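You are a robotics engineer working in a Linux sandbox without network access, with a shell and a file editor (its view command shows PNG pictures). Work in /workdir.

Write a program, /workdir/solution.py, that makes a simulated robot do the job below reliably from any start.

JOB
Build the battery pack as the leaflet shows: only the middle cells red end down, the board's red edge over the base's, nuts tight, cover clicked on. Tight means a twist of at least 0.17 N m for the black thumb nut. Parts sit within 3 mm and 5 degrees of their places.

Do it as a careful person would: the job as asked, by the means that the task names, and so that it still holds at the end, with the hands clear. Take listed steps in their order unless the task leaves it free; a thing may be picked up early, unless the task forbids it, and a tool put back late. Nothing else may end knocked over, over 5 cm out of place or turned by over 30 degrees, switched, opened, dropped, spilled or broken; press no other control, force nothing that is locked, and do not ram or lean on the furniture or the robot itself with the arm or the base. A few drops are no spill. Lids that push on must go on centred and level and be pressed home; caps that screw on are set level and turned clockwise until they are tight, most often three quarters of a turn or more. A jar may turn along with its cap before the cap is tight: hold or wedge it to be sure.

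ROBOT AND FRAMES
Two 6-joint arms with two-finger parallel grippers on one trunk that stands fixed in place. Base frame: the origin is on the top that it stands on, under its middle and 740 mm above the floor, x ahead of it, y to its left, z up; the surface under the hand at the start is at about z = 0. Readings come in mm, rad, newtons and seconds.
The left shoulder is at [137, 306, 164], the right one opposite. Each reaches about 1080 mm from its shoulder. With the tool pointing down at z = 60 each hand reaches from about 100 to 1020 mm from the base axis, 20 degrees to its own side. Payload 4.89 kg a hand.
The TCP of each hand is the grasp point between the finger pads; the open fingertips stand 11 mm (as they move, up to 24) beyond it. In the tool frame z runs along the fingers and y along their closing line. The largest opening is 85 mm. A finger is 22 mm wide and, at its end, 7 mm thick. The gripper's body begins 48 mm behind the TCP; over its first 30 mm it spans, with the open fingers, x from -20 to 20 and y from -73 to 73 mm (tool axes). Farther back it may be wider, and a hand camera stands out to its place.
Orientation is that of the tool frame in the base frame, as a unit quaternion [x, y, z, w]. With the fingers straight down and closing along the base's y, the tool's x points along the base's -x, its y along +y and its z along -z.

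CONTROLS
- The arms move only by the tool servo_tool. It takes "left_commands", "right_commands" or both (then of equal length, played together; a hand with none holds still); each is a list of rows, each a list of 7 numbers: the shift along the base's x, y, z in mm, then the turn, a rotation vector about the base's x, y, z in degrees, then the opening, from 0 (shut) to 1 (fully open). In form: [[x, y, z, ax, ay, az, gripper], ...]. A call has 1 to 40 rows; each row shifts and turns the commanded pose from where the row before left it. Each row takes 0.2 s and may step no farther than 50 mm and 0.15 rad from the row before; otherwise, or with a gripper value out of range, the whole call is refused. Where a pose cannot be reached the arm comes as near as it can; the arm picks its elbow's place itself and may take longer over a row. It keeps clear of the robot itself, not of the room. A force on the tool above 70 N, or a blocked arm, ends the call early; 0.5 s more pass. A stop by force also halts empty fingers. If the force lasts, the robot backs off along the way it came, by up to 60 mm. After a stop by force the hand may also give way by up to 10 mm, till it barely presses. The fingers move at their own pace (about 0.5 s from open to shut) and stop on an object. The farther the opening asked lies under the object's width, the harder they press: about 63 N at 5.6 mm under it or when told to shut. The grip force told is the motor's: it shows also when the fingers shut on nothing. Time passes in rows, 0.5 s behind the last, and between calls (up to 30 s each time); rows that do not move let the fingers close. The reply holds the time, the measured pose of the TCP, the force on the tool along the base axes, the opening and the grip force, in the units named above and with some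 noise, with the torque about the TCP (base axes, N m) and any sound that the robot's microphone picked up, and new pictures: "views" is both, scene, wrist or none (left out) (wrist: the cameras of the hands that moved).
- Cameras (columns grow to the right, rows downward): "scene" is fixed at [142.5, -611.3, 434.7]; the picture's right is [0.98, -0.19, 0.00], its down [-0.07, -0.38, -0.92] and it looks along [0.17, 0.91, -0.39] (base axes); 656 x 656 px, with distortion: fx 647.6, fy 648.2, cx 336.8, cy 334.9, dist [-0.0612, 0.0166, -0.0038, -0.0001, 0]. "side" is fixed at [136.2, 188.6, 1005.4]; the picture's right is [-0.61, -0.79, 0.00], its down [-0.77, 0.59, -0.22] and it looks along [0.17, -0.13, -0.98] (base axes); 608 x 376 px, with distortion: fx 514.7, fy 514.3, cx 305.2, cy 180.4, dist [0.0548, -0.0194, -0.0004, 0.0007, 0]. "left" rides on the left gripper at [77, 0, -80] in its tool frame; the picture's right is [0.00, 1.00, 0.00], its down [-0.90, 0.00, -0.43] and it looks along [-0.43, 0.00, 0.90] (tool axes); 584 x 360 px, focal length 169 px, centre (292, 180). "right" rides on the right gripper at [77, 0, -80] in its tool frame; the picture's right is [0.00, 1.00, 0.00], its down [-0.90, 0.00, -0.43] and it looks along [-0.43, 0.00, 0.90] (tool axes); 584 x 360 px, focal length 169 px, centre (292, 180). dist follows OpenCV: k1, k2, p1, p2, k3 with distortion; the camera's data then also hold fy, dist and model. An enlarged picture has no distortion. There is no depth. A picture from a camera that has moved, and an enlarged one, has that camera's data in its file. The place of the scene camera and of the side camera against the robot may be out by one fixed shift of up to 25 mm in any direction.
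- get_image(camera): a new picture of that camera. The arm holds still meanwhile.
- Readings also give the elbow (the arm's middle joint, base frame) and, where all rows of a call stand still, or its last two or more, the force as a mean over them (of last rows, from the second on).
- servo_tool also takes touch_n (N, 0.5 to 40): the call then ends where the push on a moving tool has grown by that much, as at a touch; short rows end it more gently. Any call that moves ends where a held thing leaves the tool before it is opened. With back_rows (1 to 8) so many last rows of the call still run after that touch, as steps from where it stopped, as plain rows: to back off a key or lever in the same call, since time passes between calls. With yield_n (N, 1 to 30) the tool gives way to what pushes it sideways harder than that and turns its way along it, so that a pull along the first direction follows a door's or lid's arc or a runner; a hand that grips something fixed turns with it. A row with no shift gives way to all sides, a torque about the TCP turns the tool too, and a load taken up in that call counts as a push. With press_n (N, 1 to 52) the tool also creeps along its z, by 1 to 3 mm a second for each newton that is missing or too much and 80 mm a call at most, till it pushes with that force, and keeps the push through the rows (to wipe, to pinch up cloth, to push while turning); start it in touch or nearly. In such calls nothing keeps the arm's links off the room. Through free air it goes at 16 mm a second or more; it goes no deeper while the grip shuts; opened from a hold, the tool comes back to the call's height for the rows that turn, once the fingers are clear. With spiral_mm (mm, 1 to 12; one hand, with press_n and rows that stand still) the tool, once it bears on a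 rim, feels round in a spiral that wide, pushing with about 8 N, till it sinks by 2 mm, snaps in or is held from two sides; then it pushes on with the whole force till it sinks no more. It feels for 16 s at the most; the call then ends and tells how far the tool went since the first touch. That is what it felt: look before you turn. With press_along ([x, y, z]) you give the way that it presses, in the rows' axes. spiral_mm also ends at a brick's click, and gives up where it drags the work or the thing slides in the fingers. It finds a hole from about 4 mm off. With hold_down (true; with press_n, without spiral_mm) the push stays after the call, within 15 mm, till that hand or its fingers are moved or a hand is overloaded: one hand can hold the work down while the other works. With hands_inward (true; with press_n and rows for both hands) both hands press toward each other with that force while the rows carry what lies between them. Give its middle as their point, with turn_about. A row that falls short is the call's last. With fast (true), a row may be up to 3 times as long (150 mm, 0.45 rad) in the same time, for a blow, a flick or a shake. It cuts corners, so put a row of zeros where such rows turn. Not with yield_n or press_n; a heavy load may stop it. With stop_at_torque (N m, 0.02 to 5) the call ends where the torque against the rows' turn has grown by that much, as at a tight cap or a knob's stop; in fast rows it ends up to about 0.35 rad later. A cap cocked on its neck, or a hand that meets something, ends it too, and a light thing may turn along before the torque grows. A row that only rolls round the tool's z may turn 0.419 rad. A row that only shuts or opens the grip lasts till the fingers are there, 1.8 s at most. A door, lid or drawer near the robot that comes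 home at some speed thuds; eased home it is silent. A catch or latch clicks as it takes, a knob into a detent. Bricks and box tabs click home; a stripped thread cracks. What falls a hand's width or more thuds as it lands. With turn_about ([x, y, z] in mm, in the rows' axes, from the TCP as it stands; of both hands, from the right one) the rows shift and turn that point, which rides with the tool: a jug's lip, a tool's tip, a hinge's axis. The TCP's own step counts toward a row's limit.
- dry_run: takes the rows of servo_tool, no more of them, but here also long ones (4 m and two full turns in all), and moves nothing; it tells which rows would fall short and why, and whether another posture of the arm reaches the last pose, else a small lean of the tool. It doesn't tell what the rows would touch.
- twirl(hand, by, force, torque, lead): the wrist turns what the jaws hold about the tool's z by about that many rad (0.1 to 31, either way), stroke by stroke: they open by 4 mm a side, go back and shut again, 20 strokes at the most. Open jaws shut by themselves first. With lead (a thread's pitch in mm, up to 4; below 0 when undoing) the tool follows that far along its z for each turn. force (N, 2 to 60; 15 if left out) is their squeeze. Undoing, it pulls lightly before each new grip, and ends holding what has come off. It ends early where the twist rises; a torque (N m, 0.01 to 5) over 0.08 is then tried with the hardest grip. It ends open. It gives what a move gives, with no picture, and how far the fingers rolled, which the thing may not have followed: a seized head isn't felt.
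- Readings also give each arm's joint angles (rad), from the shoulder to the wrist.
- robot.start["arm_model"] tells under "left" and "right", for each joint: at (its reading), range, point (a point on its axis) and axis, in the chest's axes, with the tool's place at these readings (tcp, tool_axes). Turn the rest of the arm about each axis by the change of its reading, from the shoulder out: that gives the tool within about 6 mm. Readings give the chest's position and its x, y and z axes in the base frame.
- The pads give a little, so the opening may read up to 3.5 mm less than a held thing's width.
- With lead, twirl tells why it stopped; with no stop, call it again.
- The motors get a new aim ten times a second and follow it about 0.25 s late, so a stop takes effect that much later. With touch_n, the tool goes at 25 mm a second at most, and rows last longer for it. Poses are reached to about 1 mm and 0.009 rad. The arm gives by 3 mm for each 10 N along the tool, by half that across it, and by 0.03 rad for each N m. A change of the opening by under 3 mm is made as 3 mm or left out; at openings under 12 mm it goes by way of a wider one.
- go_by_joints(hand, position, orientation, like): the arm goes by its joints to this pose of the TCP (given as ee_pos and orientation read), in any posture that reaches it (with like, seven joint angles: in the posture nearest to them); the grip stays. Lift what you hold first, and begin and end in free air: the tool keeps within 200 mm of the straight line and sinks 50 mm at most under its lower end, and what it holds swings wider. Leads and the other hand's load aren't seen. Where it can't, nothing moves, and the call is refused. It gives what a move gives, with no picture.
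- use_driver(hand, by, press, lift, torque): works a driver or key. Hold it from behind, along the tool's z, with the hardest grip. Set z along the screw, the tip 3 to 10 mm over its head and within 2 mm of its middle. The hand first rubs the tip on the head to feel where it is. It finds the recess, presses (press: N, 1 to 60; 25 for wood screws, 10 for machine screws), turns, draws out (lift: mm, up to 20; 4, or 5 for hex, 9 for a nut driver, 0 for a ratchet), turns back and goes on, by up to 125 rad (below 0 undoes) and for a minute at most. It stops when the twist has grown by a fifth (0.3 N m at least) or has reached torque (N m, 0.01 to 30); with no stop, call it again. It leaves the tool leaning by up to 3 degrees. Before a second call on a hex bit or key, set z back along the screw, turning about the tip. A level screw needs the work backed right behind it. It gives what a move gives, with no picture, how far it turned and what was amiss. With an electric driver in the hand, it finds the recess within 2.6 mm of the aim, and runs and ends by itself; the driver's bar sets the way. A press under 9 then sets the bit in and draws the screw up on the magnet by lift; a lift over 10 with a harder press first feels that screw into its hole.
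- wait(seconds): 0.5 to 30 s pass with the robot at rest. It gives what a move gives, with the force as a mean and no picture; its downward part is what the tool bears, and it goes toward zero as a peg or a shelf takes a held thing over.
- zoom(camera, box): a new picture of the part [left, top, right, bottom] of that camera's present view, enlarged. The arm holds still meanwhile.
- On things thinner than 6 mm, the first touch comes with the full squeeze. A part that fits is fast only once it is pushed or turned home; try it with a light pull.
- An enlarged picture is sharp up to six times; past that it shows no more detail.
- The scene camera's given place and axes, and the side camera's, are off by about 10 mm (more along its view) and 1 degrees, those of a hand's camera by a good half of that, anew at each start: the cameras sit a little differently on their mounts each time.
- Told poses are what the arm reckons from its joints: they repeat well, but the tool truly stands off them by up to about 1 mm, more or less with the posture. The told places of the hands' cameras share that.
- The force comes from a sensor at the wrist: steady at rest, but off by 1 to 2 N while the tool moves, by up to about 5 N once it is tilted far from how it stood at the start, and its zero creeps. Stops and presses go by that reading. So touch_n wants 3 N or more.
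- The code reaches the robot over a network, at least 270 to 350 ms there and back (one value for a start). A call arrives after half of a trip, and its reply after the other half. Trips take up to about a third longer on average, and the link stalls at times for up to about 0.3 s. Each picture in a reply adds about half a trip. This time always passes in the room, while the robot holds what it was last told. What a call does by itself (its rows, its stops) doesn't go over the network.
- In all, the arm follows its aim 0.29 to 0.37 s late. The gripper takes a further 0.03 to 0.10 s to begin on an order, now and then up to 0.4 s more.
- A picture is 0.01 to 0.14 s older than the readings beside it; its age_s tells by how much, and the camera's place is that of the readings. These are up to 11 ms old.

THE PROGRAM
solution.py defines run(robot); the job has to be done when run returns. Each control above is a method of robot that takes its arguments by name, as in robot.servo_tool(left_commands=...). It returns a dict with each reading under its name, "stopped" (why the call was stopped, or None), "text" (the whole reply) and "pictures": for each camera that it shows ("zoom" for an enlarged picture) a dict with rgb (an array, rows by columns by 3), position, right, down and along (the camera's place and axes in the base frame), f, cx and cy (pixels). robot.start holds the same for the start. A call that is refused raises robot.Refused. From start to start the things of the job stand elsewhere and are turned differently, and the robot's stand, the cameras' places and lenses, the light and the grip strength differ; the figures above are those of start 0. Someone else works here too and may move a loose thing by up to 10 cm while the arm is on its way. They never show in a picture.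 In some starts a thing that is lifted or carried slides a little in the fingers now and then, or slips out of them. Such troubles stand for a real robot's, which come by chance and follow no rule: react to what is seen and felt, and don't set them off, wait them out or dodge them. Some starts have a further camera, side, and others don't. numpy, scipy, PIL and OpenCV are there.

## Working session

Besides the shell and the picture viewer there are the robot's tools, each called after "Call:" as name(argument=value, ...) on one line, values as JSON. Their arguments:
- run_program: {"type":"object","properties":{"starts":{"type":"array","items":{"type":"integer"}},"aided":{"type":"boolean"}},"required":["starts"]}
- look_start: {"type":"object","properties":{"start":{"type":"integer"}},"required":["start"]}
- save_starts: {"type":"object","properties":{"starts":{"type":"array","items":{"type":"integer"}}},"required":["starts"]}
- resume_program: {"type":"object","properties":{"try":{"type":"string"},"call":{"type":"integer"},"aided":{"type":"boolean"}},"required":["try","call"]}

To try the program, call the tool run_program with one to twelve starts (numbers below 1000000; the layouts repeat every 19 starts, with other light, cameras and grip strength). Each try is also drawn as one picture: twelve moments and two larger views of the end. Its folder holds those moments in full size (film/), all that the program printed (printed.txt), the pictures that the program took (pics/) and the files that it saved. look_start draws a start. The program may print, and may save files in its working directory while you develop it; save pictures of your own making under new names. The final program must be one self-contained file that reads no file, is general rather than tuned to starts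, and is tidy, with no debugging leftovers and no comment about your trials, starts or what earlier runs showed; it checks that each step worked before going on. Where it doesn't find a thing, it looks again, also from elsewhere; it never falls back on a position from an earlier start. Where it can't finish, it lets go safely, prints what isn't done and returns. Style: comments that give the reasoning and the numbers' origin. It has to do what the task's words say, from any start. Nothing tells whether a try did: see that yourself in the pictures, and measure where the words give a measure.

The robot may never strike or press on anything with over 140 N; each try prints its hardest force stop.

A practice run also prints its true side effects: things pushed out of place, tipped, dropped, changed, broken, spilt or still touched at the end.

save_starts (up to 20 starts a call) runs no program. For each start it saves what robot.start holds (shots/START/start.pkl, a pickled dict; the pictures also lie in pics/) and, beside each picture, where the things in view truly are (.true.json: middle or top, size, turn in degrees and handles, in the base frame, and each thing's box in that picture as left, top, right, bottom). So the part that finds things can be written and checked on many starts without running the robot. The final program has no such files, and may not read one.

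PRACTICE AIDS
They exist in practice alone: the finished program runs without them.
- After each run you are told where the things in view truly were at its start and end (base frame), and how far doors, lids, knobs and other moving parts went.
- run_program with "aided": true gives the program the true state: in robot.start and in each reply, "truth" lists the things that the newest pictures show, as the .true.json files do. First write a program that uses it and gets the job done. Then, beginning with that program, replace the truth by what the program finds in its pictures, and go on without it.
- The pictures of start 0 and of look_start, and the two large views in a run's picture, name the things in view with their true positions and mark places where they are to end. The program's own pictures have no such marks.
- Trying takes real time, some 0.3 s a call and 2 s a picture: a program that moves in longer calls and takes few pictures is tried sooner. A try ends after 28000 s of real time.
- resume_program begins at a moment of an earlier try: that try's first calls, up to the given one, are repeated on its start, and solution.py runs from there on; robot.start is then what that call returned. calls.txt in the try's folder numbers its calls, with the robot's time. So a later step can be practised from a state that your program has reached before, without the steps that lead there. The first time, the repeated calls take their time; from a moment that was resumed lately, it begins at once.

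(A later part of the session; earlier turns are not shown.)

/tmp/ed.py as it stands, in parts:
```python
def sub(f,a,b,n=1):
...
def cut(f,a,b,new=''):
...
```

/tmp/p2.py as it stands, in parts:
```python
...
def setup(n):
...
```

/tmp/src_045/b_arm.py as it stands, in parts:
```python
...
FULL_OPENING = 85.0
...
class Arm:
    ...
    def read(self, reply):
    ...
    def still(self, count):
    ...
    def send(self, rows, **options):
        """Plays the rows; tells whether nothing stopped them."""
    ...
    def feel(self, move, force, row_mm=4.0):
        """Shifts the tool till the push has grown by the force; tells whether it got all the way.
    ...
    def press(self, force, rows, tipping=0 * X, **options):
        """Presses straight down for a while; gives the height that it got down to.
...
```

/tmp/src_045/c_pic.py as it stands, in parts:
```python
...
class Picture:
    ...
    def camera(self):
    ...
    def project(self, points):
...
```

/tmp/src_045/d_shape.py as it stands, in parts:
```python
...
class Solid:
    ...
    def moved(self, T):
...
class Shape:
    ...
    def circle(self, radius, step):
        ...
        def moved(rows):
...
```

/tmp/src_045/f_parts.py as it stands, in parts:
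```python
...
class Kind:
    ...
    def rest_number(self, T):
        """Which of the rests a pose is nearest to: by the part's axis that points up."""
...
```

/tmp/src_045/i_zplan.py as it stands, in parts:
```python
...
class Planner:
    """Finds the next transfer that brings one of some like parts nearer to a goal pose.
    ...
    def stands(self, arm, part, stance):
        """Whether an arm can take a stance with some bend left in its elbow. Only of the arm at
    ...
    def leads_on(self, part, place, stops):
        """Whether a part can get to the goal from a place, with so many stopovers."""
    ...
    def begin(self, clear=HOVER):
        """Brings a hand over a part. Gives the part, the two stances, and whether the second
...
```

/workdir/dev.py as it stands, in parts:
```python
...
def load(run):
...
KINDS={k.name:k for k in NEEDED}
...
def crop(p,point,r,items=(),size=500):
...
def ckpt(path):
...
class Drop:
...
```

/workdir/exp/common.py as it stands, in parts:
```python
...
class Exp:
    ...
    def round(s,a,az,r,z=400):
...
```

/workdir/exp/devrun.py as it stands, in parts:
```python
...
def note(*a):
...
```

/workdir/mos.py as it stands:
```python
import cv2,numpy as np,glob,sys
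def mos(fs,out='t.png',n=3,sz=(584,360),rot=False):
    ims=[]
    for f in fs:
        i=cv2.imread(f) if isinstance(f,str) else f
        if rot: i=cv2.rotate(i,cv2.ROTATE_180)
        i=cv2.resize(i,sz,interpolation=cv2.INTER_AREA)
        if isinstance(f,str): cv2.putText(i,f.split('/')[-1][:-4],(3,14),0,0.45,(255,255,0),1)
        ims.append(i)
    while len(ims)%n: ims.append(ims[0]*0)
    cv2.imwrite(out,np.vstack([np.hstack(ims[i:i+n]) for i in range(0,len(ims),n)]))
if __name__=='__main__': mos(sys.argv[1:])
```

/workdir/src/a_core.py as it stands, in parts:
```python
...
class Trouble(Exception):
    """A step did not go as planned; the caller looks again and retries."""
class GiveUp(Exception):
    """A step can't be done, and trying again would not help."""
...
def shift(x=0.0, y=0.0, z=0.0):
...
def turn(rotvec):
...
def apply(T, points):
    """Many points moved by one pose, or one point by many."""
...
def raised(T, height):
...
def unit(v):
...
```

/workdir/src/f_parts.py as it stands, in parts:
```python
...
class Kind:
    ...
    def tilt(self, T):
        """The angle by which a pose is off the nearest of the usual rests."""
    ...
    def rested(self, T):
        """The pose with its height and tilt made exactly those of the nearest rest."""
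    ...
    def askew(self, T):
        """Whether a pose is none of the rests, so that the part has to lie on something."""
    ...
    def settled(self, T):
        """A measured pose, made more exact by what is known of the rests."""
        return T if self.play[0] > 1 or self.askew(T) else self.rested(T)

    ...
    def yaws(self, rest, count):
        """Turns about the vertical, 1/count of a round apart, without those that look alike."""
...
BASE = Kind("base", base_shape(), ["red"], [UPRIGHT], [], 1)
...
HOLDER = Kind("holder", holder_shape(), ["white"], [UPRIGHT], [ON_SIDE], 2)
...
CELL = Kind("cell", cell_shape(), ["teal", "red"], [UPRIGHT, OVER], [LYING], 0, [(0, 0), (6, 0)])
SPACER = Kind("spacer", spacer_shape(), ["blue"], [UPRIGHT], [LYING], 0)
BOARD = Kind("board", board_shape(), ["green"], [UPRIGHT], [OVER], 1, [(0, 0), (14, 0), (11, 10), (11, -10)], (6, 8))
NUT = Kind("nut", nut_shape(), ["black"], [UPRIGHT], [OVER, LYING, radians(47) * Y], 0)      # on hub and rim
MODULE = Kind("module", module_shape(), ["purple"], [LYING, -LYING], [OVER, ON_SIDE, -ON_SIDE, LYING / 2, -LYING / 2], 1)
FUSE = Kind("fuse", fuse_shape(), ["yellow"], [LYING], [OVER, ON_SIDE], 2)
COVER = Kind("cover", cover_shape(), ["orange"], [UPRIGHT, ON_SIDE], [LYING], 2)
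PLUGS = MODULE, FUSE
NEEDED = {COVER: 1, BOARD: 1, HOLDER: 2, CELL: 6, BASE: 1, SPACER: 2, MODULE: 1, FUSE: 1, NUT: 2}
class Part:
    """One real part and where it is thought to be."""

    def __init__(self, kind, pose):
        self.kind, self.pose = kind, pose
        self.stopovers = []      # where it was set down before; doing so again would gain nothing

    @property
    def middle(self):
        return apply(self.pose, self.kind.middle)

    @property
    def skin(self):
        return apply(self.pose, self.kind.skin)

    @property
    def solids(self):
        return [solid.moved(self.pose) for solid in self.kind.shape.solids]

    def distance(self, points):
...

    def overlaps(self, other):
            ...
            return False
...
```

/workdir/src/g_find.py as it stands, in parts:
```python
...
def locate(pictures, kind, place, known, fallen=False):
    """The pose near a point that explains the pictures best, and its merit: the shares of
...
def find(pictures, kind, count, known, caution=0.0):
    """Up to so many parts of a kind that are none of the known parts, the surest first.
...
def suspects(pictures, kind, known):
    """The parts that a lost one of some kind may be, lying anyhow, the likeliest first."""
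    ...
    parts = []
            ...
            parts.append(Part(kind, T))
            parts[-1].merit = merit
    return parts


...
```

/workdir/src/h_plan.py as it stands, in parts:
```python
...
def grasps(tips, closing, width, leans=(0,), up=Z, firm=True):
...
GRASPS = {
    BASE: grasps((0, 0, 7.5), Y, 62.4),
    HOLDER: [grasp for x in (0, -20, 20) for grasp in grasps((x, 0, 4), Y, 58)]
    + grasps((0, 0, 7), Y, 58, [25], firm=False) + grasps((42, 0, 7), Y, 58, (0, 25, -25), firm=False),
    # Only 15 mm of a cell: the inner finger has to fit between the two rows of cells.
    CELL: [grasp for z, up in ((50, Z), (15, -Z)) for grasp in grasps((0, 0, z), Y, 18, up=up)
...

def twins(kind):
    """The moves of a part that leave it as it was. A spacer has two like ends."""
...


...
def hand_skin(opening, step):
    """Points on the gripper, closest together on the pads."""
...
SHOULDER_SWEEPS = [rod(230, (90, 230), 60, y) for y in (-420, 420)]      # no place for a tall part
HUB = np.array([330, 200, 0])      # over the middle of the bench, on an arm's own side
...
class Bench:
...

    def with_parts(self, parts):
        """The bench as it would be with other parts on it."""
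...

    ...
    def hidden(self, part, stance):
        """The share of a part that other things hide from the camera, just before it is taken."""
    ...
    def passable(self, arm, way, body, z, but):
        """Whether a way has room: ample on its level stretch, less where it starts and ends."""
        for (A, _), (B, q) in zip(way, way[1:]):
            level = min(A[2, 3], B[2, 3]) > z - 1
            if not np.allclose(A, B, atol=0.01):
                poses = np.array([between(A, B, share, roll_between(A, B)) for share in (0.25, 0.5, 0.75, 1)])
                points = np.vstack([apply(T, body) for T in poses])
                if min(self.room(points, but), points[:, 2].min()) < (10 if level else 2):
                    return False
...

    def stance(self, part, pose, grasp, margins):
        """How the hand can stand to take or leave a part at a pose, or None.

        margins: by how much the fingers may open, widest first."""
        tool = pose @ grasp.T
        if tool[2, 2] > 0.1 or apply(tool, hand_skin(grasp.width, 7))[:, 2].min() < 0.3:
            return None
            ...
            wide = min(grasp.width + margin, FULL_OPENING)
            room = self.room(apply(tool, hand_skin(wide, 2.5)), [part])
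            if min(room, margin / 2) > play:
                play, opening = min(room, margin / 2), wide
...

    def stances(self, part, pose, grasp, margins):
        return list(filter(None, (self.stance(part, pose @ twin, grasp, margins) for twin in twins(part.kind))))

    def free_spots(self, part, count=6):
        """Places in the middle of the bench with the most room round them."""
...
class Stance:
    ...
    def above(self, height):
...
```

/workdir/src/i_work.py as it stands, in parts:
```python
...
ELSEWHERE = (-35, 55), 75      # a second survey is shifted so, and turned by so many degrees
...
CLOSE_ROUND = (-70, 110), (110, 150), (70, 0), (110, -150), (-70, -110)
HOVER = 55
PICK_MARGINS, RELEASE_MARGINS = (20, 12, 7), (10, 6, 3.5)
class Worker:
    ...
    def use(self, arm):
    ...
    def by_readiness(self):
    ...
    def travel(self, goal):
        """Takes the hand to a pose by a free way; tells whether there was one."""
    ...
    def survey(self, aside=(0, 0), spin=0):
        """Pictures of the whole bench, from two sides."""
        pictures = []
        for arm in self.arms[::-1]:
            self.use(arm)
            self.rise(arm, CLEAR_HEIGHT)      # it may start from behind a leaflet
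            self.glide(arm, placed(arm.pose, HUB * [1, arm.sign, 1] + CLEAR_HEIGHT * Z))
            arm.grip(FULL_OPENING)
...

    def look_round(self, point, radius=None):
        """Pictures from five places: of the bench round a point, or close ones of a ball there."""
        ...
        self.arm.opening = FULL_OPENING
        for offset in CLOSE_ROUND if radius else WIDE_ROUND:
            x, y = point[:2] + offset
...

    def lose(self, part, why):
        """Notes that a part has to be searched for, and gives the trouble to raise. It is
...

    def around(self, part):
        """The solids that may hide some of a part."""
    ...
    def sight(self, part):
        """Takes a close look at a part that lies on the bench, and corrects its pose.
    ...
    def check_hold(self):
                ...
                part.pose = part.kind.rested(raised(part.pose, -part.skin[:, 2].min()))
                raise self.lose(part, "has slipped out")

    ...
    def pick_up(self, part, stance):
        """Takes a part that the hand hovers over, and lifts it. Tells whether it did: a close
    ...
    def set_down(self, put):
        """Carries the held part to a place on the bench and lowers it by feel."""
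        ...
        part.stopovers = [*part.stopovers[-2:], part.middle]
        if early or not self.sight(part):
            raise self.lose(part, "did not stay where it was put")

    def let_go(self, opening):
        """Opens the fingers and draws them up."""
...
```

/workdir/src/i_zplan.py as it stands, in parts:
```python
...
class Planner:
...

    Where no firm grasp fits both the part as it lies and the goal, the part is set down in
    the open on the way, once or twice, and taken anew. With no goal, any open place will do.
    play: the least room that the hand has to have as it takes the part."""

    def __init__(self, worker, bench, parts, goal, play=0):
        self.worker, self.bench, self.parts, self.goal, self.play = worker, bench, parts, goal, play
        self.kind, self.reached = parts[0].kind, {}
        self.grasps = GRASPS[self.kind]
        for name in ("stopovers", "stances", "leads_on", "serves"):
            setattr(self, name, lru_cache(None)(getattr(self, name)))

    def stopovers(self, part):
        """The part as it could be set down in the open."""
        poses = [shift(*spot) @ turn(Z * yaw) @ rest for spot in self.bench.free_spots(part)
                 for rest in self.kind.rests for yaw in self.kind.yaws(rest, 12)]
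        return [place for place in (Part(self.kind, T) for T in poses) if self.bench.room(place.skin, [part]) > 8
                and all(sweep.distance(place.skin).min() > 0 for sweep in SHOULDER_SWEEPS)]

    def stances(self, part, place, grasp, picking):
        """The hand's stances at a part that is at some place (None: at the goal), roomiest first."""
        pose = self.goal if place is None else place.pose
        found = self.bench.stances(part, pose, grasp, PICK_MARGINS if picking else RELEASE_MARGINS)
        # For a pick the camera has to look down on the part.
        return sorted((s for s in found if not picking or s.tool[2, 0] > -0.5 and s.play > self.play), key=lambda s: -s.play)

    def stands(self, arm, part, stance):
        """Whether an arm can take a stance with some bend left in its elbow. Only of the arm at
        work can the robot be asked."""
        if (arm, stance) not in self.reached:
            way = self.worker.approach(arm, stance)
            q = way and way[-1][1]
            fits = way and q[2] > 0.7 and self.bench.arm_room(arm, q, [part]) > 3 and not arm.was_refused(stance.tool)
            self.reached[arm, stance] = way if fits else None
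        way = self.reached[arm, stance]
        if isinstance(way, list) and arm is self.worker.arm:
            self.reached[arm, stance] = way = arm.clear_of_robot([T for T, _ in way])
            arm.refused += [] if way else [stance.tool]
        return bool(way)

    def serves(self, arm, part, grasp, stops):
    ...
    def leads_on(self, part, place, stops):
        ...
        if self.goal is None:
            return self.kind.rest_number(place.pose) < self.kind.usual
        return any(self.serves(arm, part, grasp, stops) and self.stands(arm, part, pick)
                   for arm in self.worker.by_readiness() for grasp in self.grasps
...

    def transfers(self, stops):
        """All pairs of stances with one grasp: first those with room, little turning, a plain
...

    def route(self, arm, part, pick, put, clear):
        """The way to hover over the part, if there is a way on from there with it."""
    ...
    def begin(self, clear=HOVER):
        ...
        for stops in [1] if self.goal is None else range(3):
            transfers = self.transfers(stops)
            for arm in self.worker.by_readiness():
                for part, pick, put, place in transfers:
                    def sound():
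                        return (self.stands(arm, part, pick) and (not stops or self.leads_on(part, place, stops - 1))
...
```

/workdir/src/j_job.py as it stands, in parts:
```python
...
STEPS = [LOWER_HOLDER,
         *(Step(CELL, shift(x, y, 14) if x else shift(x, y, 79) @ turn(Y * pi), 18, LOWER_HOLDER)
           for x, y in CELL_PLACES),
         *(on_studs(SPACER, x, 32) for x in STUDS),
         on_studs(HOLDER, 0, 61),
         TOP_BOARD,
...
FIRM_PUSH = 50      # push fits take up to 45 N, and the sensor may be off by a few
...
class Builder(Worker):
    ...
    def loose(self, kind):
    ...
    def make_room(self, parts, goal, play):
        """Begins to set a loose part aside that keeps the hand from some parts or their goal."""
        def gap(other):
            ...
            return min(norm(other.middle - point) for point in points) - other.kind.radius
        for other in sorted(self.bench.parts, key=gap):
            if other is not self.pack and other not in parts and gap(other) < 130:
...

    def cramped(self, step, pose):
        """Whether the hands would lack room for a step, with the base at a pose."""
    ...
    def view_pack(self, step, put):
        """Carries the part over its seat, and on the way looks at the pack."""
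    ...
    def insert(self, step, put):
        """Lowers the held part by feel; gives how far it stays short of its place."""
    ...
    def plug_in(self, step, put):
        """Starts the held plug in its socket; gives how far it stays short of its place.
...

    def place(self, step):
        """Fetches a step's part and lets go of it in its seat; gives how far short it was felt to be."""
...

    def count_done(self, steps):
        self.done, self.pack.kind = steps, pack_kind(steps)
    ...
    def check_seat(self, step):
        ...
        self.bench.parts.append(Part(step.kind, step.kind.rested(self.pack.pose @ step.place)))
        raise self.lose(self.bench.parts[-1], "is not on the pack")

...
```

```bash
cd /workdir && cp -r src /tmp/src_046 && cat > /tmp/a.py <<'EOF'
exec(open('/tmp/ed.py').read())
# --- parts
sub('f_parts.py','''        self.stopovers = []      # where it was set down before; doing so again would gain nothing
''','''        self.stopovers = []      # where it was set down before; doing so again would gain nothing
        self.doubted = False     # whether it may lie anyhow
''')
sub('f_parts.py','''    @property
    def solids(self):
        return [solid.moved''','''    @property
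    def floor(self):
        """The height of what it has fallen on."""
        lowest = self.skin[:, 2].min()
        return lowest if lowest > 3 and self.kind.askew(self.pose) else 0

    @property
    def solids(self):
        return [solid.moved''')
sub('f_parts.py','''        """A measured pose, made more exact by what is known of the rests."""
''','''        """A measured pose, made more exact by what is known of the rests. A round part's y is made level."""
        if not self.symmetry and abs(T[2, 2]) < 0.99:
            T = T @ turn(Z * atan2(T[2, 1], T[2, 0]))
''')
sub('g_find.py','''            parts[-1].merit = merit
''','')
# --- grasps
sub('h_plan.py','''def twins(kind):''','''# Where else a part can be pinched, however it lies: a point in it, the closing line and the width.
HOLDS = {
    HOLDER: [((x, 0, 9), Y, 58) for x in (0, -45, 45)] + [((0, y, 9), Z, 18) for y in (-17, 17)],
    CELL: [((0, 0, z), Y, 18) for z in (32.5, 10, 55)] + [((0, 0, 32.5), Z, 65)],
    SPACER: [((0, 0, 14.5), Y, 15), ((0, 0, 14.5), Z, 29)],
    BOARD: [((x, 0, 0.8), Y, 58) for x in (-45, 45)],
    NUT: [((0, 0, 11.5), Y, 25), ((0, 0, 8), Z, 16)],
    MODULE: [((0, 0, 7), Y, 26), ((0, 0, 7), X, 14), ((0, 0, 3.5), Z, 21)],
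    FUSE: [((0, 0, 6.5), Y, 19), ((0, 0, 3), Z, 20)],
    COVER: [((0, 0, 123), Y, 14), ((0, 0, 123), X, 68)] + [((x, 0, 55), Y, 70) for x in (-52, 52)],
}


def makeshift_grasps(part):
    """Grasps for a part just as it lies, each with the depth by which the pads reach past the hold.

    The lowest corner of the pads goes down as far as there is room, by 9 mm at most."""
    vertical = part.pose[2, :3]
    for point, line, width in HOLDS.get(part.kind, ()):
        for spin in np.arange(6 if line is Y and not part.kind.symmetry else 1) * pi / 6:
            closing = apply(turn(Z * spin), line)
            slope = closing @ vertical
            up = unit(vertical - slope * closing)
            room = apply(part.pose, point)[2] - part.floor - abs(slope) * (width / 2 + 10) - 0.8
            for lean in (0, 20, -20, 40, -40, 55, -55) if abs(slope) < 0.75 else ():
                along = apply(turn(closing * radians(lean)), -up)
                depth = min(9, room / (cos(radians(lean)) + sin(radians(abs(lean)))))
                tips = point + depth * along + (11 - depth) * np.sign(lean) * np.cross(closing, along)
                for grasp in grasps(tips, closing, width, [lean], up, False) if depth > 1.2 else ():
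                    if part.distance(apply(part.pose @ grasp.T, hand_skin(width + 3, 2.5))).min() > 0.5:
                        yield grasp, depth


def twins(kind):''')
sub('h_plan.py','''    def with_parts(self, parts):''','''    def was_taken(self, part):
        """Whether something else stood in a part's place when the bench was surveyed."""
        return np.sum(part.distance(self.columns.data) < 0) > 8

    def clear_relief(self, part):
        self.columns = KDTree(self.columns.data[part.distance(self.columns.data) > 4])

    def with_parts(self, parts):''')
sub('h_plan.py','''        """Whether a way has room: ample on its level stretch, less where it starts and ends."""
        for (A, _), (B, q) in zip(way, way[1:]):
            level = min(A[2, 3], B[2, 3]) > z - 1
''','''        """Whether a way has room: ample on its level stretch, less where it ends. Where it
        rises, it may be as tight as at its start."""
        at_start = self.room(apply(way[0][0], body), but)
        for (A, _), (B, q) in zip(way, way[1:]):
            least = 10 if min(A[2, 3], B[2, 3]) > z - 1 else min(2, at_start - 0.5) if B[2, 3] > A[2, 3] else 2
''')
sub('h_plan.py','''< (10 if level else 2):''','''< least:''')
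sub('h_plan.py','''    def stance(self, part, pose, grasp, margins):
        """How the hand can stand to take or leave a part at a pose, or None.

        margins: by how much the fingers may open, widest first."""
        tool = pose @ grasp.T
        if tool[2, 2] > 0.1 or apply(tool, hand_skin(grasp.width, 7))[:, 2].min() < 0.3:''','''    def stance(self, part, pose, grasp, margins, floor=0):
        """How the hand can stand to take or leave a part at a pose, or None.

        margins: by how much the fingers may open, widest first. floor: the top of what the
        part lies on, if that isn't the bench; the relief may have it up to 7 mm too high."""
        tool = pose @ grasp.T
        if tool[2, 2] > 0.1 or apply(tool, hand_skin(grasp.width, 7))[:, 2].min() < floor + 0.3:''')
sub('h_plan.py','''            room = self.room(apply(tool, hand_skin(wide, 2.5)), [part])
''','''            hand = apply(tool, hand_skin(wide, 2.5))
            room = self.room(hand[hand[:, 2] > floor + 7] if floor else hand, [part])
''')
sub('h_plan.py','''    def stances(self, part, pose, grasp, margins):
        return list(filter(None, (self.stance(part, pose @ twin, grasp, margins) for twin in twins(part.kind))))

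''','')
# --- planner
cut('i_zplan.py','''    Where no firm grasp fits both''','''    def stands(self''','''    Where no firm grasp fits both the part as it lies and the goal, the part is set down in
    the open on the way, once or twice, and taken anew. With no goal, any open place will do
    that suits. play: the least room that the hand has to have as it takes the part."""

    def __init__(self, worker, bench, parts, goal, play=0, suits=lambda place: True):
        self.worker, self.bench, self.parts, self.goal, self.play, self.suits = worker, bench, parts, goal, play, suits
        self.kind, self.reached = parts[0].kind, {}
        self.grasps = GRASPS[self.kind]
        for name in ("spots", "stopovers", "stances", "leads_on", "serves", "pairs"):
            setattr(self, name, lru_cache(None)(getattr(self, name)))

    def spots(self, part):
        return self.bench.free_spots(part)

    def open_places(self, part, poses):
        """The part in the open, in some poses that are given over the origin."""
        places = (Part(self.kind, shift(*spot) @ T) for spot in self.spots(part) for T in poses)
        return (place for place in places if self.bench.room(place.skin, [part]) > 8
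                and all(sweep.distance(place.skin).min() > 0 for sweep in SHOULDER_SWEEPS))

    def stopovers(self, part):
        """The part as it could be set down: as usual, or in the steadiest of its other rests."""
        rests = self.kind.rests[:self.kind.usual + (self.kind in (CELL, SPACER, *PLUGS))]
        return list(self.open_places(part, [turn(Z * yaw) @ rest for rest in rests for yaw in self.kind.yaws(rest, 12)]))

    def fit_to_pick(self, stance):
        """Whether a stance has play enough, and the camera looks down on the part."""
        return stance is not None and stance.play > self.play and stance.tool[2, 0] > -0.5

    def stances(self, part, place, grasp, picking):
        """The hand's stances at a part that is at some place (None: at the goal), roomiest first."""
        poses = [(self.goal if place is None else place.pose) @ twin for twin in twins(self.kind)]
        if picking:
            found = filter(self.fit_to_pick, (self.bench.stance(part, T, grasp, PICK_MARGINS, place.floor) for T in poses))
        else:
            found = filter(None, (self.bench.stance(part, T, grasp, RELEASE_MARGINS) for T in poses))
        return sorted(found, key=lambda stance: -stance.play)

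''')
sub('i_zplan.py','''            return self.kind.rest_number(place.pose) < self.kind.usual
''','''            return self.suits(place)
''')
sub('i_zplan.py','''    def transfers(self, stops):''','''    def pairs(self, stops):''')
sub('i_zplan.py','''    def route(self, arm, part, pick, put, clear):''','''    def transfers(self, arm, stops):
        return (transfer for transfer in self.pairs(stops) if self.stands(arm, *transfer[:2]))

    def route(self, arm, part, pick, put, clear):''')
sub('i_zplan.py','''            transfers = self.transfers(stops)
''','')
sub('i_zplan.py','''in transfers:
''','''in self.transfers(arm, stops):
''')
open('/workdir/src/i_zplan.py','a').write('''class Rescuer(Planner):
    """Gets a part into the open by a makeshift grasp, and as near to a usual rest as the hand
    can turn it. If that is not all the way, it tips over by itself as it is let go of."""

    def landings(self, grasp):
        """The poses over the origin in which a part that is held so can be left, each with how
        bad that is: by its tilt, its drop where the fingers touch down first, and the hand's lean."""
        kind, found = self.kind, []
        for lean, cant in itertools.product(range(-70, 71, 10), (0, 35, -35)):
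            T = turn(X * radians(cant)) @ turn(Y * radians(180 + lean)) @ inv(grasp.T)
            T = kind.rested(T) if kind.tilt(T) < 0.3 else T
            T = shift(*-apply(T, kind.middle)[:2], -apply(T, kind.skin)[:, 2].min()) @ T
            drop = max(0, 0.4 - apply(T @ grasp.T, hand_skin(grasp.width + RELEASE_MARGINS[0], 7))[:, 2].min(),
                       0.4 - apply(T @ grasp.T, hand_skin(grasp.width, 7))[:, 2].min())
            if drop < 10:
                found.append((kind.tilt(T) + drop / 20 + acos(-np.clip((T @ grasp.T)[2, 2], -1, 1)) / 4, raised(T, drop)))
        return sorted(found, key=lambda landing: landing[0])

    def puts(self, part, grasp, landing):
        places = self.open_places(part, [turn(Z * yaw) @ landing for yaw in np.arange(8) * pi / 4])
        return filter(None, (self.bench.stance(part, place.pose, grasp, RELEASE_MARGINS) for place in places))

    def pairs(self, stops):
        """Each stance for a pick with each of its best landings, the most promising first."""
        found = []
        for part in self.parts:
            for grasp, depth in makeshift_grasps(part):
                pick = self.bench.stance(part, part.pose, grasp, PICK_MARGINS, part.floor)
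                if self.fit_to_pick(pick):
                    merit = min(pick.play, 6) + min(depth, 4) - 8 * self.bench.hidden(part, pick) - grasp.lean / 30
                    found += [(merit - 10 * harm, part, pick, landing) for harm, landing in self.landings(grasp)[:6]]
        return [pair[1:] for pair in sorted(found, key=lambda pair: -pair[0])]

    def transfers(self, arm, stops):
        for part, pick, landing in super().transfers(arm, stops):
            for put in self.puts(part, pick.grasp, landing):
                yield part, pick, put, None


''')
# --- worker
cut('i_work.py','''        pictures = []
        self.arm.opening = FULL_OPENING
''','''        for offset in CLOSE_ROUND''','''        pictures = []
        if point[1] * self.arm.sign < -250:
            self.use(self.by_readiness()[1])
        self.arm.opening = FULL_OPENING
''')
cut('i_work.py','''    def lose(self, part, why):''','''    def around(self''','''    def lose(self, part, why, fallen=False):
        """Notes that a part has to be searched for, and gives the trouble to raise. It is
        still given room where it was, as it may merely have been hard to see."""
        self.lost.append(part)
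        part.doubted |= fallen
        return Trouble(f"the {part.kind.name} {why}")

    def identify(self, part, pictures, caution):
        """The pose of a lost part, going by some wide pictures, or None.

        A part that someone has moved lies as usual. One that may lie anyhow is easily mistaken,
        so whatever resembles it gets a close look, and counts less where something stood before."""
        kind, known = part.kind, [other for other in self.bench.parts if other not in self.lost]
        plain = find(pictures, kind, 1, known, caution)
        if kind not in HOLDS or plain and not part.doubted:
            return plain[0].pose if plain else None

        def candidates():
            yield from plain
            yield from sorted(suspects(pictures, kind, known + plain), key=self.bench.was_taken)[:4]
        best, pose = 1.75 + caution, None
        for candidate in candidates():
            blot = apply(candidate.pose, kind.blot)
            merit, T = locate(self.look_round(blot, kind.radius + 10), kind, blot, known, True)
            note("suspect", kind.name, merit, T is not None and float(self.bench.was_taken(Part(kind, T))), candidate.pose, candidate.pose if T is None else T)
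            merit -= 0.3 * (merit > best and self.bench.was_taken(Part(kind, T)))
            if merit > best and not any(other.kind is kind and other.overlaps(Part(kind, T)) for other in known):
                best, pose = merit, kind.settled(T)
            if best > 2.05:
                break
        return pose

    def search(self):
        """Finds the lost parts again: round their last places, else on the whole bench."""
        while self.lost:
            part = self.lost[-1]
            # With only a part of the bench in view, a poor match may be some other thing.
            pose = self.identify(part, self.look_round(part.middle), 0.1 * (part.kind in NEEDED))
            for survey, caution in (((), 0), (ELSEWHERE, -0.2)):
                pose = self.identify(part, self.survey(*survey), caution) if pose is None else pose
            if pose is None:
                raise GiveUp(f"the {part.kind.name} is nowhere to be seen")
            note("found", part.kind.name, part.kind.tilt(pose), float(part.kind.askew(pose)), part.pose, pose)
            self.lost.pop()
            part.pose, part.doubted = pose, True      # if it is lost again, this was a mistake
            self.bench.clear_relief(part)

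''')
sub('i_work.py','''"has slipped out")''','''"has slipped out", True)''')
sub('i_work.py','''        if early or not self.sight(part):
            raise self.lose(part, "did not stay where it was put")''','''        if early or part.kind.askew(put.pose) or not self.sight(part):
            raise self.lose(part, "may not have stayed as it was put", True)''')
# --- job
cut('j_job.py','''        for other in sorted(self.bench.parts, key=gap):''','''    def cramped(''','''
        def way_is_free(standing):
            planner = Planner(self, self.bench.with_parts(standing), parts, goal, play)
            return any(planner.leads_on(part, part, stops) for stops in (0, 1) for part in parts)

        def suits(place):      # what stands is not laid down
            kept = other.kind.tilt(place.pose) < 0.1 and abs(place.pose[2, 2]) > abs(other.pose[2, 2]) - 0.5
            return kept and way_is_free([*rest, place])
        for other in sorted(self.bench.parts, key=gap):
            rest = [part for part in self.bench.parts if part is not other]
            if other is not self.pack and other not in parts and gap(other) < 130 and way_is_free(rest):
                transfer = Planner(self, self.bench, [other], None, play, suits).begin()
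                if transfer:
                    return transfer
        return None

    def begin_transfer(self, parts, goal, clear):
        """Brings a hand over the next part to be moved. A tight squeeze is the second choice,
        and a makeshift grasp the last."""
        for play in (2.5, 0):
            transfer = Planner(self, self.bench, parts, goal, play).begin(clear) or self.make_room(parts, goal, play)
            if transfer:
                return transfer
        transfer = Rescuer(self, self.bench, parts, None).begin()
        if not transfer:
            raise self.lose(parts[0], "is out of reach as it seems to lie", True)
        return transfer

    def fetch(self, parts, goal, clear):
        """Takes one of some like parts in a grasp that fits a goal; gives the stance there."""
        for _ in range(8):
            part, pick, put, last = self.begin_transfer(parts, goal, clear)
            if self.pick_up(part, pick):
                if last:
                    return put
                self.set_down(put)
        raise Trouble(f"no firm hold on the {parts[0].kind.name}")

    def set_aside(self):
        """Frees the hand of what it holds, at an open place."""
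        part, rescuer = self.held, Rescuer(self, self.bench, [self.held], None)
        for _, landing in rescuer.landings(self.grasp):
            for put in rescuer.puts(part, self.grasp, landing):
                if rescuer.stands(self.arm, part, put) and self.travel(put.above(HOVER)):
                    return self.set_down(put)
        raise GiveUp(f"there is no place to set the {part.kind.name} down")

''')
cut('j_job.py','''    def place(self, step):''','''    def count_done(''','''    def seat(self, step, put):
        """Carries the held part to the pack and puts it in; gives how far short it was felt to be."""
        arm = self.arm
        for _ in range(2):
            self.view_pack(step, put)
            idle = arm.force[2]
            short = self.plug_in(step, put) if step.kind in PLUGS else self.insert(step, put)
            if short <= max(step.slack, step.tight):
                return short
            height = arm.pose[2, 3]
            arm.feel(max(5, step.entry + 10 - short) * Z, 10)
            arm.send(arm.still(3))
            if arm.force[2] < idle - 3:      # it is fast after all, and the pack has come up with it
                arm.feel((height - 2 - arm.pose[2, 3]) * Z, 10, 1.5)
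                return short
        raise Trouble(f"the {step.kind.name} does not go in")

    def place(self, step):
        """Fetches a step's part and lets go of it in its seat; gives how far short it was felt to be."""
        if not self.loose(step.kind):      # till it is found, it counts as lying under the bench
            self.bench.parts.append(Part(step.kind, shift(HUB[0], 0, -200)))
            raise self.lose(self.bench.parts[-1], "has not been seen yet", True)
        # One that has fallen may lie in the way, so it is taken first.
        parts = [part for part in self.loose(step.kind) if part.doubted and step.kind.askew(part.pose)] or self.loose(step.kind)
        put = self.fetch(parts, self.pack.pose @ step.place, step.entry + 20)
        arm, part = self.arm, self.held
        arm.clicked = False
        try:
            short = self.seat(step, put)
        except Trouble:
            # What slips out right over its seat may drop into it; the next look at the pack will tell.
            if part in self.lost and norm((part.middle - apply(put.pose, step.kind.middle))[:2]) < 5:
                self.lost.remove(part)
                self.add_to_pack(step, part)
            raise
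        if step.kind is COVER:
            arm.press(FIRM_PUSH, 10)
        self.add_to_pack(step, part)
        if step.kind is NUT:      # the fingers stay round it
            self.held = None
        else:
            self.let_go(put.opening)
        return short

    def add_to_pack(self, step, part):
        self.bench.parts.remove(part)
        self.count_done([*self.done, step])

''')
sub('j_job.py','''"is not on the pack")''','''"is not on the pack", True)''')
EOF
python - < /tmp/a.py && python -c "exec(open('dev.py').read())" && cat /tmp/p2.py && cat /tmp/fi.py && cat /tmp/sh.sh /tmp/lg.sh; tail -5 src/i_zplan.py | cat -A | tail -4; grep -n "class Rescuer" -B4 src/i_zplan.py
```

```text
import dev
from dev import *
import time,os
msgs=[]
dev.note=lambda *a:msgs.append(a)
def seg(a,b,n=8): return np.linspace(a,b,n)
def links(a,q):
    T,P,ax=a.forward(q);el=P[2]+ax[2]*((P[1]-P[2])@ax[2])
    return dict(foot=seg(P[0]*[1,1,0],P[0]),sh=seg(P[0],P[1]),up=seg(P[1],el,20),fore=seg(P[2],P[3],20),w1=seg(P[3],P[4]),w2=seg(P[4],P[5]),w3=seg(P[5],apply(T,-100*Z)),hand=seg(apply(T,-100*Z),T[:3,3]),cam=apply(T,[[85,0,-92]]))
TH={('hand','ssh'):102,('w2','sup'):141,('w3','ssh'):158,('w2','trunk0'):90,('hand','sup'):95,('w3','trunk0'):105,('w3','sup'):150,('cam','ssh'):105,('fore','oup'):262,('hand','ofoot'):113,('w3','ofoot'):153,('w2','oup'):132,('w1','osh'):178,('cam','ofoot'):115,('w1','trunk1'):60}
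def model_ok(a,o,q):
    K=links(a,q);ob={'o'+k:v for k,v in o.items()};ob.update({'s'+k:v for k,v in K.items()});ob['trunk0']=seg([0,0,0],[0,0,100]);ob['trunk1']=seg([0,0,100],[0,0,300])
    return all(((K[k][:,None]-ob[n])**2).sum(2).min()>t*t for (k,n),t in TH.items())
def setup(n):
    d=pickle.load(open(glob.glob(f'/workdir/runs/01[12]_start{n}/data.pkl')[0],'rb'));start=d['start'];del d
    cl,kn=stored(n)
    tree = KDTree(cl);_, c = connected_components(tree.sparse_distance_matrix(tree, 15, output_type="coo_matrix"));cl=cl[np.bincount(c)[c] > 25]
    b=Builder(FakeRobot(start));b.bench.parts=[Part(p.kind,p.kind.rested(p.pose)) for p in kn];kn=b.bench.parts;b.bench.set_relief(cl);b.pack=[p for p in kn if p.kind is BASE][0];b.cl=cl
    b.arm=b.arms[0];b.dry=0;b.line=[]
    def go(a,T): a.q=a.line(a.pose,a.q,T)[-1][1];a.pose=T
    for a,o in (b.arms,b.arms[::-1]):
        O=links(o,np.radians([50,0,25,25,90,0]))
        def clear(poses,a=a,O=O):
            b.dry+=1;q=a.q
            for T in poses:
                q=a.inverse(T,q)
                if q is None or not model_ok(a,O,q): return False
            return True
        a.clear_of_robot=clear;a.grip=lambda o,a=a:setattr(a,"opening",o)
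        a.follow=lambda poses,mm=0,a=a:[go(a,T) for T in poses]
        go(a,b.hub(a))
    def use(a):
        if a is not b.arm: b.arm=a;a.pose=b.hub(a);a.q=a.inverse(a.pose,a.q_model);b.line.append('>'+a.side[0])
    b.use=use
    def take(part,pick): b.held=part;b.in_hand=inv(pick.grasp.T);b.arm.width=pick.grasp.width;return True
    def set_down(put):
        ok=b.travel(put.above(HOVER));b.held.pose=put.pose;b.line.append(f'RELAY-{b.held.kind.name[:3]}{msgs[-1][4]}(p{msgs[-1][6]})@{put.pose[0,3]:.0f},{put.pose[1,3]:.0f}'+('' if ok else '!!'));b.held=None
    b.pick_up,b.set_down,b.check_hold=take,set_down,lambda:0
    return b
def play(b,until=16):
    line=b.line
    if hasattr(b,'place_base') and not b.done: 
        t0=time.time();b.place_base();line.append(f'[{time.time()-t0:.0f}s]')
    for step in STEPS[len(b.done):until]:
        t0=time.time();msgs.clear();b.dry=0
        try:
            put=b.fetch(b.loose(step.kind),b.pack.pose@step.place,step.entry+20);part=b.held
            if not b.travel(put.above(step.entry+40)): line.append('NOTRAVEL')
            m=msgs[-1];line.append(f'{m[1][:2]}'+(f'{m[4]}' if m[4] else '')+(f'(p{m[6]})' if m[6]<4 else '')+('A' if m[7].any() else '')+(f'(r{m[9]})' if m[9]<1.8 else ''))
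        except Trouble as e:
            line.append('FAIL '+str(e));part=b.loose(step.kind)[0]
        if b.dry>8: line[-1]+=f'x{b.dry}'
        b.held=None;b.bench.parts.remove(part);b.done.append(step);b.pack.kind=pack_kind(b.done)
        if time.time()-t0>8: line[-1]+=f'[{time.time()-t0:.0f}s]'
if os.environ.get('L'):
  for n in map(int,os.environ['L'].split()):
    T0=time.time();b=setup(19+n);play(b);print(n,f'{time.time()-T0:.0f}s',' '.join(b.line),flush=True)
import os,time
exec(open('dev.py').read())
for n in map(int,os.environ['L'].split()):
    arms,pics,truth=survey_of(n); cl,known=stored(n); parts=[]; t=time.time()
    for K,count in NEEDED.items(): parts+=find(pics,K,count,parts)
    bad=[]
    for k in known:
        same=[p for p in parts if p.kind is k.kind]
        d=min([norm(p.middle-k.middle) for p in same] or [999])
        if d>2: bad.append((k.kind.name,round(d,1)))
        else:
            p=min(same,key=lambda p:norm(p.middle-k.middle))
            a=angle_between(k.kind.spun_like(p.pose,k.pose),k.pose)
            if a>0.15: bad.append((k.kind.name,'turn',round(a,2)))
    print(n,len(parts),bad,round(time.time()-t),flush=True)
# usage: sh.sh run fromCheckpoint [lines]
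f=/workdir/runs/$1/notes.txt; n=$(grep -n "CHECKPOINT $2" $f | cut -d: -f1); tail -n +$n $f | sed -E 's/ [0-9]+s w[0-9]+//; s/ \| head pan.*//; s/head pan.*//; s/  +/ /g' | cut -c1-140 | head -${3:-60}
# usage: lg.sh run from to
awk -v a=$2 -v b=$3 '$1>=a && $1<=b' /workdir/runs/$1/log.txt | grep -v -E " (zoom|dry_run) " | sed -E "s/ [0-9]+s w[0-9]+ servo_tool//; s/ \| head pan.*//; s/(right|left)_(commands|ee_pos|wrist_force|moment|grip_width)'?: //g; s/  +/ /g; s/; the commanded pose is now the measured one//; s/\(the readings are from after the stop\)//; s/'//g" | cut -c1-${4:-250}
            for put in self.puts(part, pick.grasp, landing):$
                yield part, pick, put, None$
$
$
129-                            return part, pick, put, not stops
130-        return None
131-
132-
133:class Rescuer(Planner):
```

```bash
cd /workdir && export OMP_NUM_THREADS=1 && ls runs/046_start*/drop*.pkl | wc -l && cat > /tmp/f4.py <<'EOF'
import os,time
exec(open('dev.py').read())
for f in sorted(glob.glob('/workdir/runs/046_start*/drop*.pkl'))[int(os.environ['H'])::2]:
    d=Drop(f);t=time.time()
    m,T=locate(d.close,d.kind,d.c+[2,-2,1],d.known,True)
    pickle.dump((m,T),open(f'/tmp/loc_{d.name}.pkl','wb'))
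    if T is None: print(d.name,d.kind.name,None);continue
    T=d.kind.settled(T);p=Part(d.kind,T)
    if d.kind.tilt(T)>.1 or d.kind.askew(T): print(d.name,d.kind.name,'%.2f'%m,'err',round(norm(p.middle-d.c)),'tilt',round(np.degrees(d.kind.tilt(T))),'askew'*int(d.kind.askew(T)),round(p.floor),'%ds'%(time.time()-t),end=' | ',flush=True)
EOF
(H=0 timeout 570 python - < /tmp/f4.py > /tmp/o0 2>&1 &  H=1 timeout 570 python - < /tmp/f4.py > /tmp/o1 2>&1; wait); cat /tmp/o0 /tmp/o1; ls /tmp/loc_* | wc -l
```

```text
74
0.00 module 2.18 err 1 tilt 72 askew 0 19s | 0.02 board 1.97 err 1 tilt 178 askew 11 13s | 0.05 nut 1.89 err 1 tilt 90  0 7s | 0.09 cell 2.13 err 1 tilt 90 askew 43 4s | 0.15 holder 2.26 err 1 tilt 8 askew 41 7s | 1.01 nut 1.97 err 0 tilt 55 askew 0 8s | 1.05 nut 1.96 err 0 tilt 54 askew 0 4s | 1.08 holder 2.19 err 0 tilt 8 askew 24 10s | 1.13 fuse 2.01 err 1 tilt 9 askew 50 8s | 2.02 board 1.94 err 0 tilt 164 askew 0 14s | 2.04 spacer 2.38 err 1 tilt 90  0 4s | 2.06 cell 2.06 err 0 tilt 90  0 7s | 2.09 cell 2.08 err 1 tilt 75 askew 0 7s | 2.15 holder 2.36 err 1 tilt 14 askew 0 7s | 3.01 nut 2.12 err 1 tilt 170 askew 0 5s | 3.03 fuse 2.21 err 1 tilt 1 askew 42 6s | 3.05 nut 1.96 err 1 tilt 180  0 5s | 3.09 cell 2.09 err 0 tilt 90  0 6s | 3.15 holder 2.35 err 1 tilt 0 askew 14 7s | 4.04 spacer 2.40 err 1 tilt 90  0 5s | 4.06 cell 2.09 err 1 tilt 90  0 6s | 4.10 spacer 2.22 err 1 tilt 90  0 5s | 4.15 holder 2.27 err 1 tilt 5 askew 42 4s | 5.02 board 1.83 err 2 tilt 34 askew 17 17s | 5.04 spacer 2.12 err 1 tilt 90  0 3s | 5.06 cell 2.03 err 0 tilt 90  0 6s | 5.09 cell 2.00 err 1 tilt 82 askew 48 6s | 6.02 board 2.21 err 0 tilt 7  0 15s | 6.05 nut 2.28 err 1 tilt 47  0 6s | 6.08 holder 1.91 err 0 tilt 90  0 5s | 6.10 spacer 2.14 err 1 tilt 90  0 3s | 0.01 nut 2.25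 err 0 tilt 1 askew 11 6s | 0.04 spacer 2.33 err 1 tilt 90  0 4s | 0.06 cell 2.14 err 1 tilt 72 askew 0 6s | 0.10 spacer 2.39 err 1 tilt 90  0 5s | 1.00 module 2.08 err 1 tilt 90  0 11s | 1.02 board 1.83 err 1 tilt 154 askew 0 15s | 1.04 spacer 2.14 err 1 tilt 90  0 4s | 1.06 cell 2.03 err 1 tilt 79 askew 0 7s | 1.09 cell 2.00 err 0 tilt 90  0 6s | 1.15 holder 2.25 err 0 tilt 5 askew 14 9s | 2.01 nut 2.16 err 1 tilt 47  0 6s | 2.05 nut 2.16 err 0 tilt 90  0 7s | 2.08 holder 2.30 err 0 tilt 9 askew 0 9s | 2.14 cell 2.10 err 1 tilt 90  0 6s | 3.00 module 1.57 err 2 tilt 89 askew 0 18s | 3.02 board 2.09 err 1 tilt 21 askew 0 11s | 3.04 spacer 2.30 err 1 tilt 90 askew 14 3s | 3.06 cell 2.18 err 1 tilt 90  0 5s | 3.10 spacer 2.34 err 1 tilt 90  0 4s | 3.14 cell 2.15 err 1 tilt 90 askew 42 4s | 4.01 nut 2.26 err 1 tilt 47  0 7s | 4.05 nut 2.13 err 1 tilt 47  0 7s | 4.07 module 1.98 err 1 tilt 90  0 18s | 4.09 cell 2.06 err 1 tilt 90 askew 50 5s | 4.11 board 1.93 err 1 tilt 17  0 12s | 4.14 cell 2.00 err 0 tilt 90  0 5s | 5.01 nut 1.96 err 1 tilt 180  0 7s | 5.03 fuse 2.18 err 1 tilt 28 askew 0 5s | 5.05 nut 1.77 err 6 tilt 42 askew 11 3s | 5.08 holder 2.22 err 0 tilt 17 askew 22 10s | 6.01 nut 2.28 err 0 tilt 1 askew 45 7s | 6.06 cell 2.12 err 0 tilt 90  0 7s | 6.09 cell 2.13 err 1 tilt 90  0 6s | 74
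```

```bash
cd /workdir && export OMP_NUM_THREADS=1 && cat > /tmp/p3.py <<'EOF'
import os
NAMES=os.environ['D'].split()
exec(open('/tmp/p2.py').read())
for f in sorted(glob.glob('/workdir/runs/046_start*/drop*.pkl')):
    name=f.split('_start')[1].replace('/drop','.')[:-4]
    if not any(name.startswith(n) for n in NAMES): continue
    d=pickle.load(open(f,'rb'));K=KINDS[d['kind']];m,T=pickle.load(open(f'/tmp/loc_{name}.pkl','rb'))
    if T is None: continue
    T=K.settled(T)
    if K.tilt(T)<.1 and not K.askew(T): continue
    n=int(name[0]);b=setup(19+n);c=ckpt(f'/workdir/runs/046_start{n}/s00.ckpt');b.bench.columns=c.bench.columns
    part=Part(K,T);b.bench.parts=[Part(KINDS[k],T) for k,T in d['known']]+[part];b.pack=[p for p in b.bench.parts if p.kind is BASE][0]
    tk=b.bench.was_taken(part);b.bench.clear_relief(part)
    step=[s for s in STEPS if s.kind is K][0];t=time.time();out=[]
    try:
        for i in range(4):
            p,pick,put,last=b.begin_transfer([part],b.pack.pose@step.place,step.entry+20)
            out.append(f"{p.kind.name[:3] if p is not part else ''}{'' if pick.grasp in GRASPS[p.kind] else 'M'}w{pick.grasp.width}l{pick.grasp.lean}p{pick.play:.0f}"+('=>GOAL' if last else f">t{np.degrees(p.kind.tilt(put.pose)):.0f}"))
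            if last: break
            p.pose=p.kind.rested(put.pose);p.stopovers.append(p.middle);b.travel(put.above(120))
    except Trouble as e: out.append('FAIL')
    print(name,K.name,round(np.degrees(K.tilt(T))),'TAKEN'*int(tk),*out,f'{time.time()-t:.0f}s x{b.dry}',flush=True)
EOF
(D="0 2 4 6" timeout 570 python - < /tmp/p3.py > /tmp/o0 2>&1 &  D="1 3 5" timeout 570 python - < /tmp/p3.py > /tmp/o1 2>&1; wait); cat /tmp/o0 /tmp/o1 | tail -80
```

```text
0.00 module 72  w26l130p10>t0 w26l45p11=>GOAL 5s x17
0.01 nut 1  w25l0p4=>GOAL 1s x4
0.02 board 178  Mw58l55p11>t57 w22l0p12=>GOAL 2s x9
0.04 spacer 90  celw18l0p11>t0 w15l45p4>t0 w15l0p12=>GOAL 15s x24
0.05 nut 90  FAIL 0s x0
0.06 cell 72 TAKEN w18l60p5>t90 w18l45p12>t0 w18l0p12=>GOAL 25s x26
0.09 cell 90  w18l45p9>t0 w18l0p12=>GOAL 19s x16
0.10 spacer 90  Mw15l20p10>t30 w15l0p12=>GOAL 3s x10
0.15 holder 8 TAKEN w58l0p6=>GOAL 1s x4
2.01 nut 47  boaw22l0p10>t0 spaw15l0p12>t0 spaw15l0p12>t0 spaw15l0p12>t0 86s x196
2.02 board 164  Mw58l55p7>t49 w22l0p12=>GOAL 1s x9
2.04 spacer 90  w15l45p8>t0 w15l0p12=>GOAL 5s x11
2.05 nut 90  celw18l0p12>t0 w25l35p12>t0 w25l0p12=>GOAL 7s x24
2.06 cell 90  w18l45p7>t90 w18l60p10>t0 w18l0p12=>GOAL 20s x26
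2.08 holder 9  w58l0p4=>GOAL 1s x4
2.09 cell 75 TAKEN w18l60p4>t0 w18l0p12=>GOAL 8s x14
2.14 cell 90  w18l60p7>t0 w18l0p12=>GOAL 9s x12
2.15 holder 14 TAKEN w58l0p12=>GOAL 0s x4
4.01 nut 47  w25l20p3>t0 w25l0p12=>GOAL 2s x11
4.04 spacer 90  w15l45p11>t0 w15l0p12=>GOAL 6s x14
4.05 nut 47  w25l35p3>t0 w25l0p12=>GOAL 2s x14
4.06 cell 90  w18l60p1>t0 w18l0p12=>GOAL 111s x13
4.07 module 90  FAIL 1s x0
4.09 cell 90 TAKEN w18l45p8>t0 w18l0p12=>GOAL 15s x17
4.10 spacer 90  w15l45p12>t0 w15l0p11=>GOAL 5s x12
4.11 board 17  w22l0p8=>GOAL 0s x4
4.14 cell 90 TAKEN Mw65l0p1>t55 w18l60p12>t0 w18l0p12=>GOAL 13s x18
4.15 holder 5 TAKEN w58l0p6=>GOAL 1s x4
6.01 nut 1  w25l0p8=>GOAL 2s x4
6.02 board 7 TAKEN w22l0p11=>GOAL 0s x4
6.05 nut 47  w25l35p7>t0 w25l0p12=>GOAL 2s x11
6.06 cell 90 TAKEN FAIL 3s x0
6.08 holder 90  Mw18l20p9>t55 Mw18l0p12>t55 Mw18l0p12>t55 Mw18l0p12>t55 3s x24
6.09 cell 90  w18l45p12>t0 w18l0p12=>GOAL 8s x16
6.10 spacer 90 TAKEN FAIL 1s x0
1.00 module 90  Mw21l0p7>t30 w26l108p12>t0 w26l35p4=>GOAL 7s x16
1.01 nut 55 TAKEN w25l20p2>t0 w25l0p12=>GOAL 5s x11
1.02 board 154 TAKEN FAIL 0s x0
1.04 spacer 90  w15l45p7>t0 w15l0p12=>GOAL 7s x14
1.05 nut 54  Mw25l20p9>t20 w25l0p9=>GOAL 3s x9
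1.06 cell 79  w18l60p1>t0 w18l0p12=>GOAL 12s x26
1.08 holder 8 TAKEN w58l0p11=>GOAL 1s x4
1.09 cell 90 TAKEN w18l60p1>t90 w18l60p12>t0 w18l0p12=>GOAL 21s x33
1.13 fuse 9  FAIL 1s x0
1.15 holder 5 TAKEN w58l0p4=>GOAL 1s x4
3.00 module 89 TAKEN celw18l0p8>t0 w26l0p1=>GOAL 10s x15
3.01 nut 170  Mw25l40p1>t91 Mw25l20p11>t30 w25l0p11=>GOAL 3s x17
3.02 board 21  w22l0p7=>GOAL 0s x4
3.03 fuse 1  w19l35p4=>GOAL 1s x4
3.04 spacer 90  Mw15l20p9>t20 w15l0p8=>GOAL 2s x9
3.05 nut 180  Mw25l40p11>t100 Mw25l0p12>t30 w25l0p3=>GOAL 3s x15
3.06 cell 90  holw58l0p6>t0 w18l60p11>t0 w18l0p12=>GOAL 12s x25
3.09 cell 90 TAKEN w18l60p12>t0 w18l0p12=>GOAL 8s x15
3.10 spacer 90  w15l45p3>t0 w15l0p12=>GOAL 7s x12
3.14 cell 90  w18l60p5>t90 w18l60p12>t0 w18l0p12=>GOAL 32s x28
3.15 holder 0  w58l0p4=>GOAL 1s x4
5.01 nut 180  Mw25l0p12>t120 Mw16l40p12>t55 celw18l0p12>t0 w25l35p11>t0 10s x35
5.02 board 34  w22l0p9=>GOAL 0s x4
5.03 fuse 28  FAIL 2s x0
5.04 spacer 90  FAIL 0s x0
5.05 nut 42  covw14l25p12>t0 holw58l0p11>t0 w25l35p12>t0 w25l0p12=>GOAL 22s x68
5.06 cell 90  Mw18l20p8>t0 w18l45p12>t90 w18l45p6>t0 w18l0p12=>GOAL 29s x61
5.08 holder 17 TAKEN w58l0p9=>GOAL 1s x4
5.09 cell 82  w18l60p3>t90 w18l45p6>t0 w18l0p12=>GOAL 20s x36
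```

```bash
cd /workdir && export OMP_NUM_THREADS=1 && cat > /tmp/a.py <<'EOF'
exec(open('dev.py').read())
ims=[]
for name in '0.05 4.07 6.06 6.10 1.02 1.13 5.03 5.04 2.01'.split():
    n,k=name.split('.');d=Drop(f'/workdir/runs/046_start{n}/drop{k}.pkl');m,T=pickle.load(open(f'/tmp/loc_{name}.pkl','rb'))
    p=min(d.wide,key=lambda p:norm(p.project(d.c)-[292,180]));im=crop(p,d.c,65,size=330);cv2.putText(im,name+str(d.c.round()),(3,15),0,.5,(0,0,255),1)
    c=ckpt(f'/workdir/runs/046_start{n}/s00.ckpt');pts=c.bench.columns.data;pts=pts[norm(pts-d.c,axis=1)<45]
    kk=330/2/(65*p.f/norm(d.c-p.camera[:3,3]))
    for u in (p.project(pts[::3])-p.project(d.c))*kk+165: cv2.circle(im,tuple(int(v) for v in u),1,(255,0,255),-1)
    ims.append(im)
cv2.imwrite('/tmp/v1.png',np.vstack([np.hstack(ims[i:i+3]) for i in (0,3,6)]))
EOF
python - < /tmp/a.py
```

```text
(no output)
```

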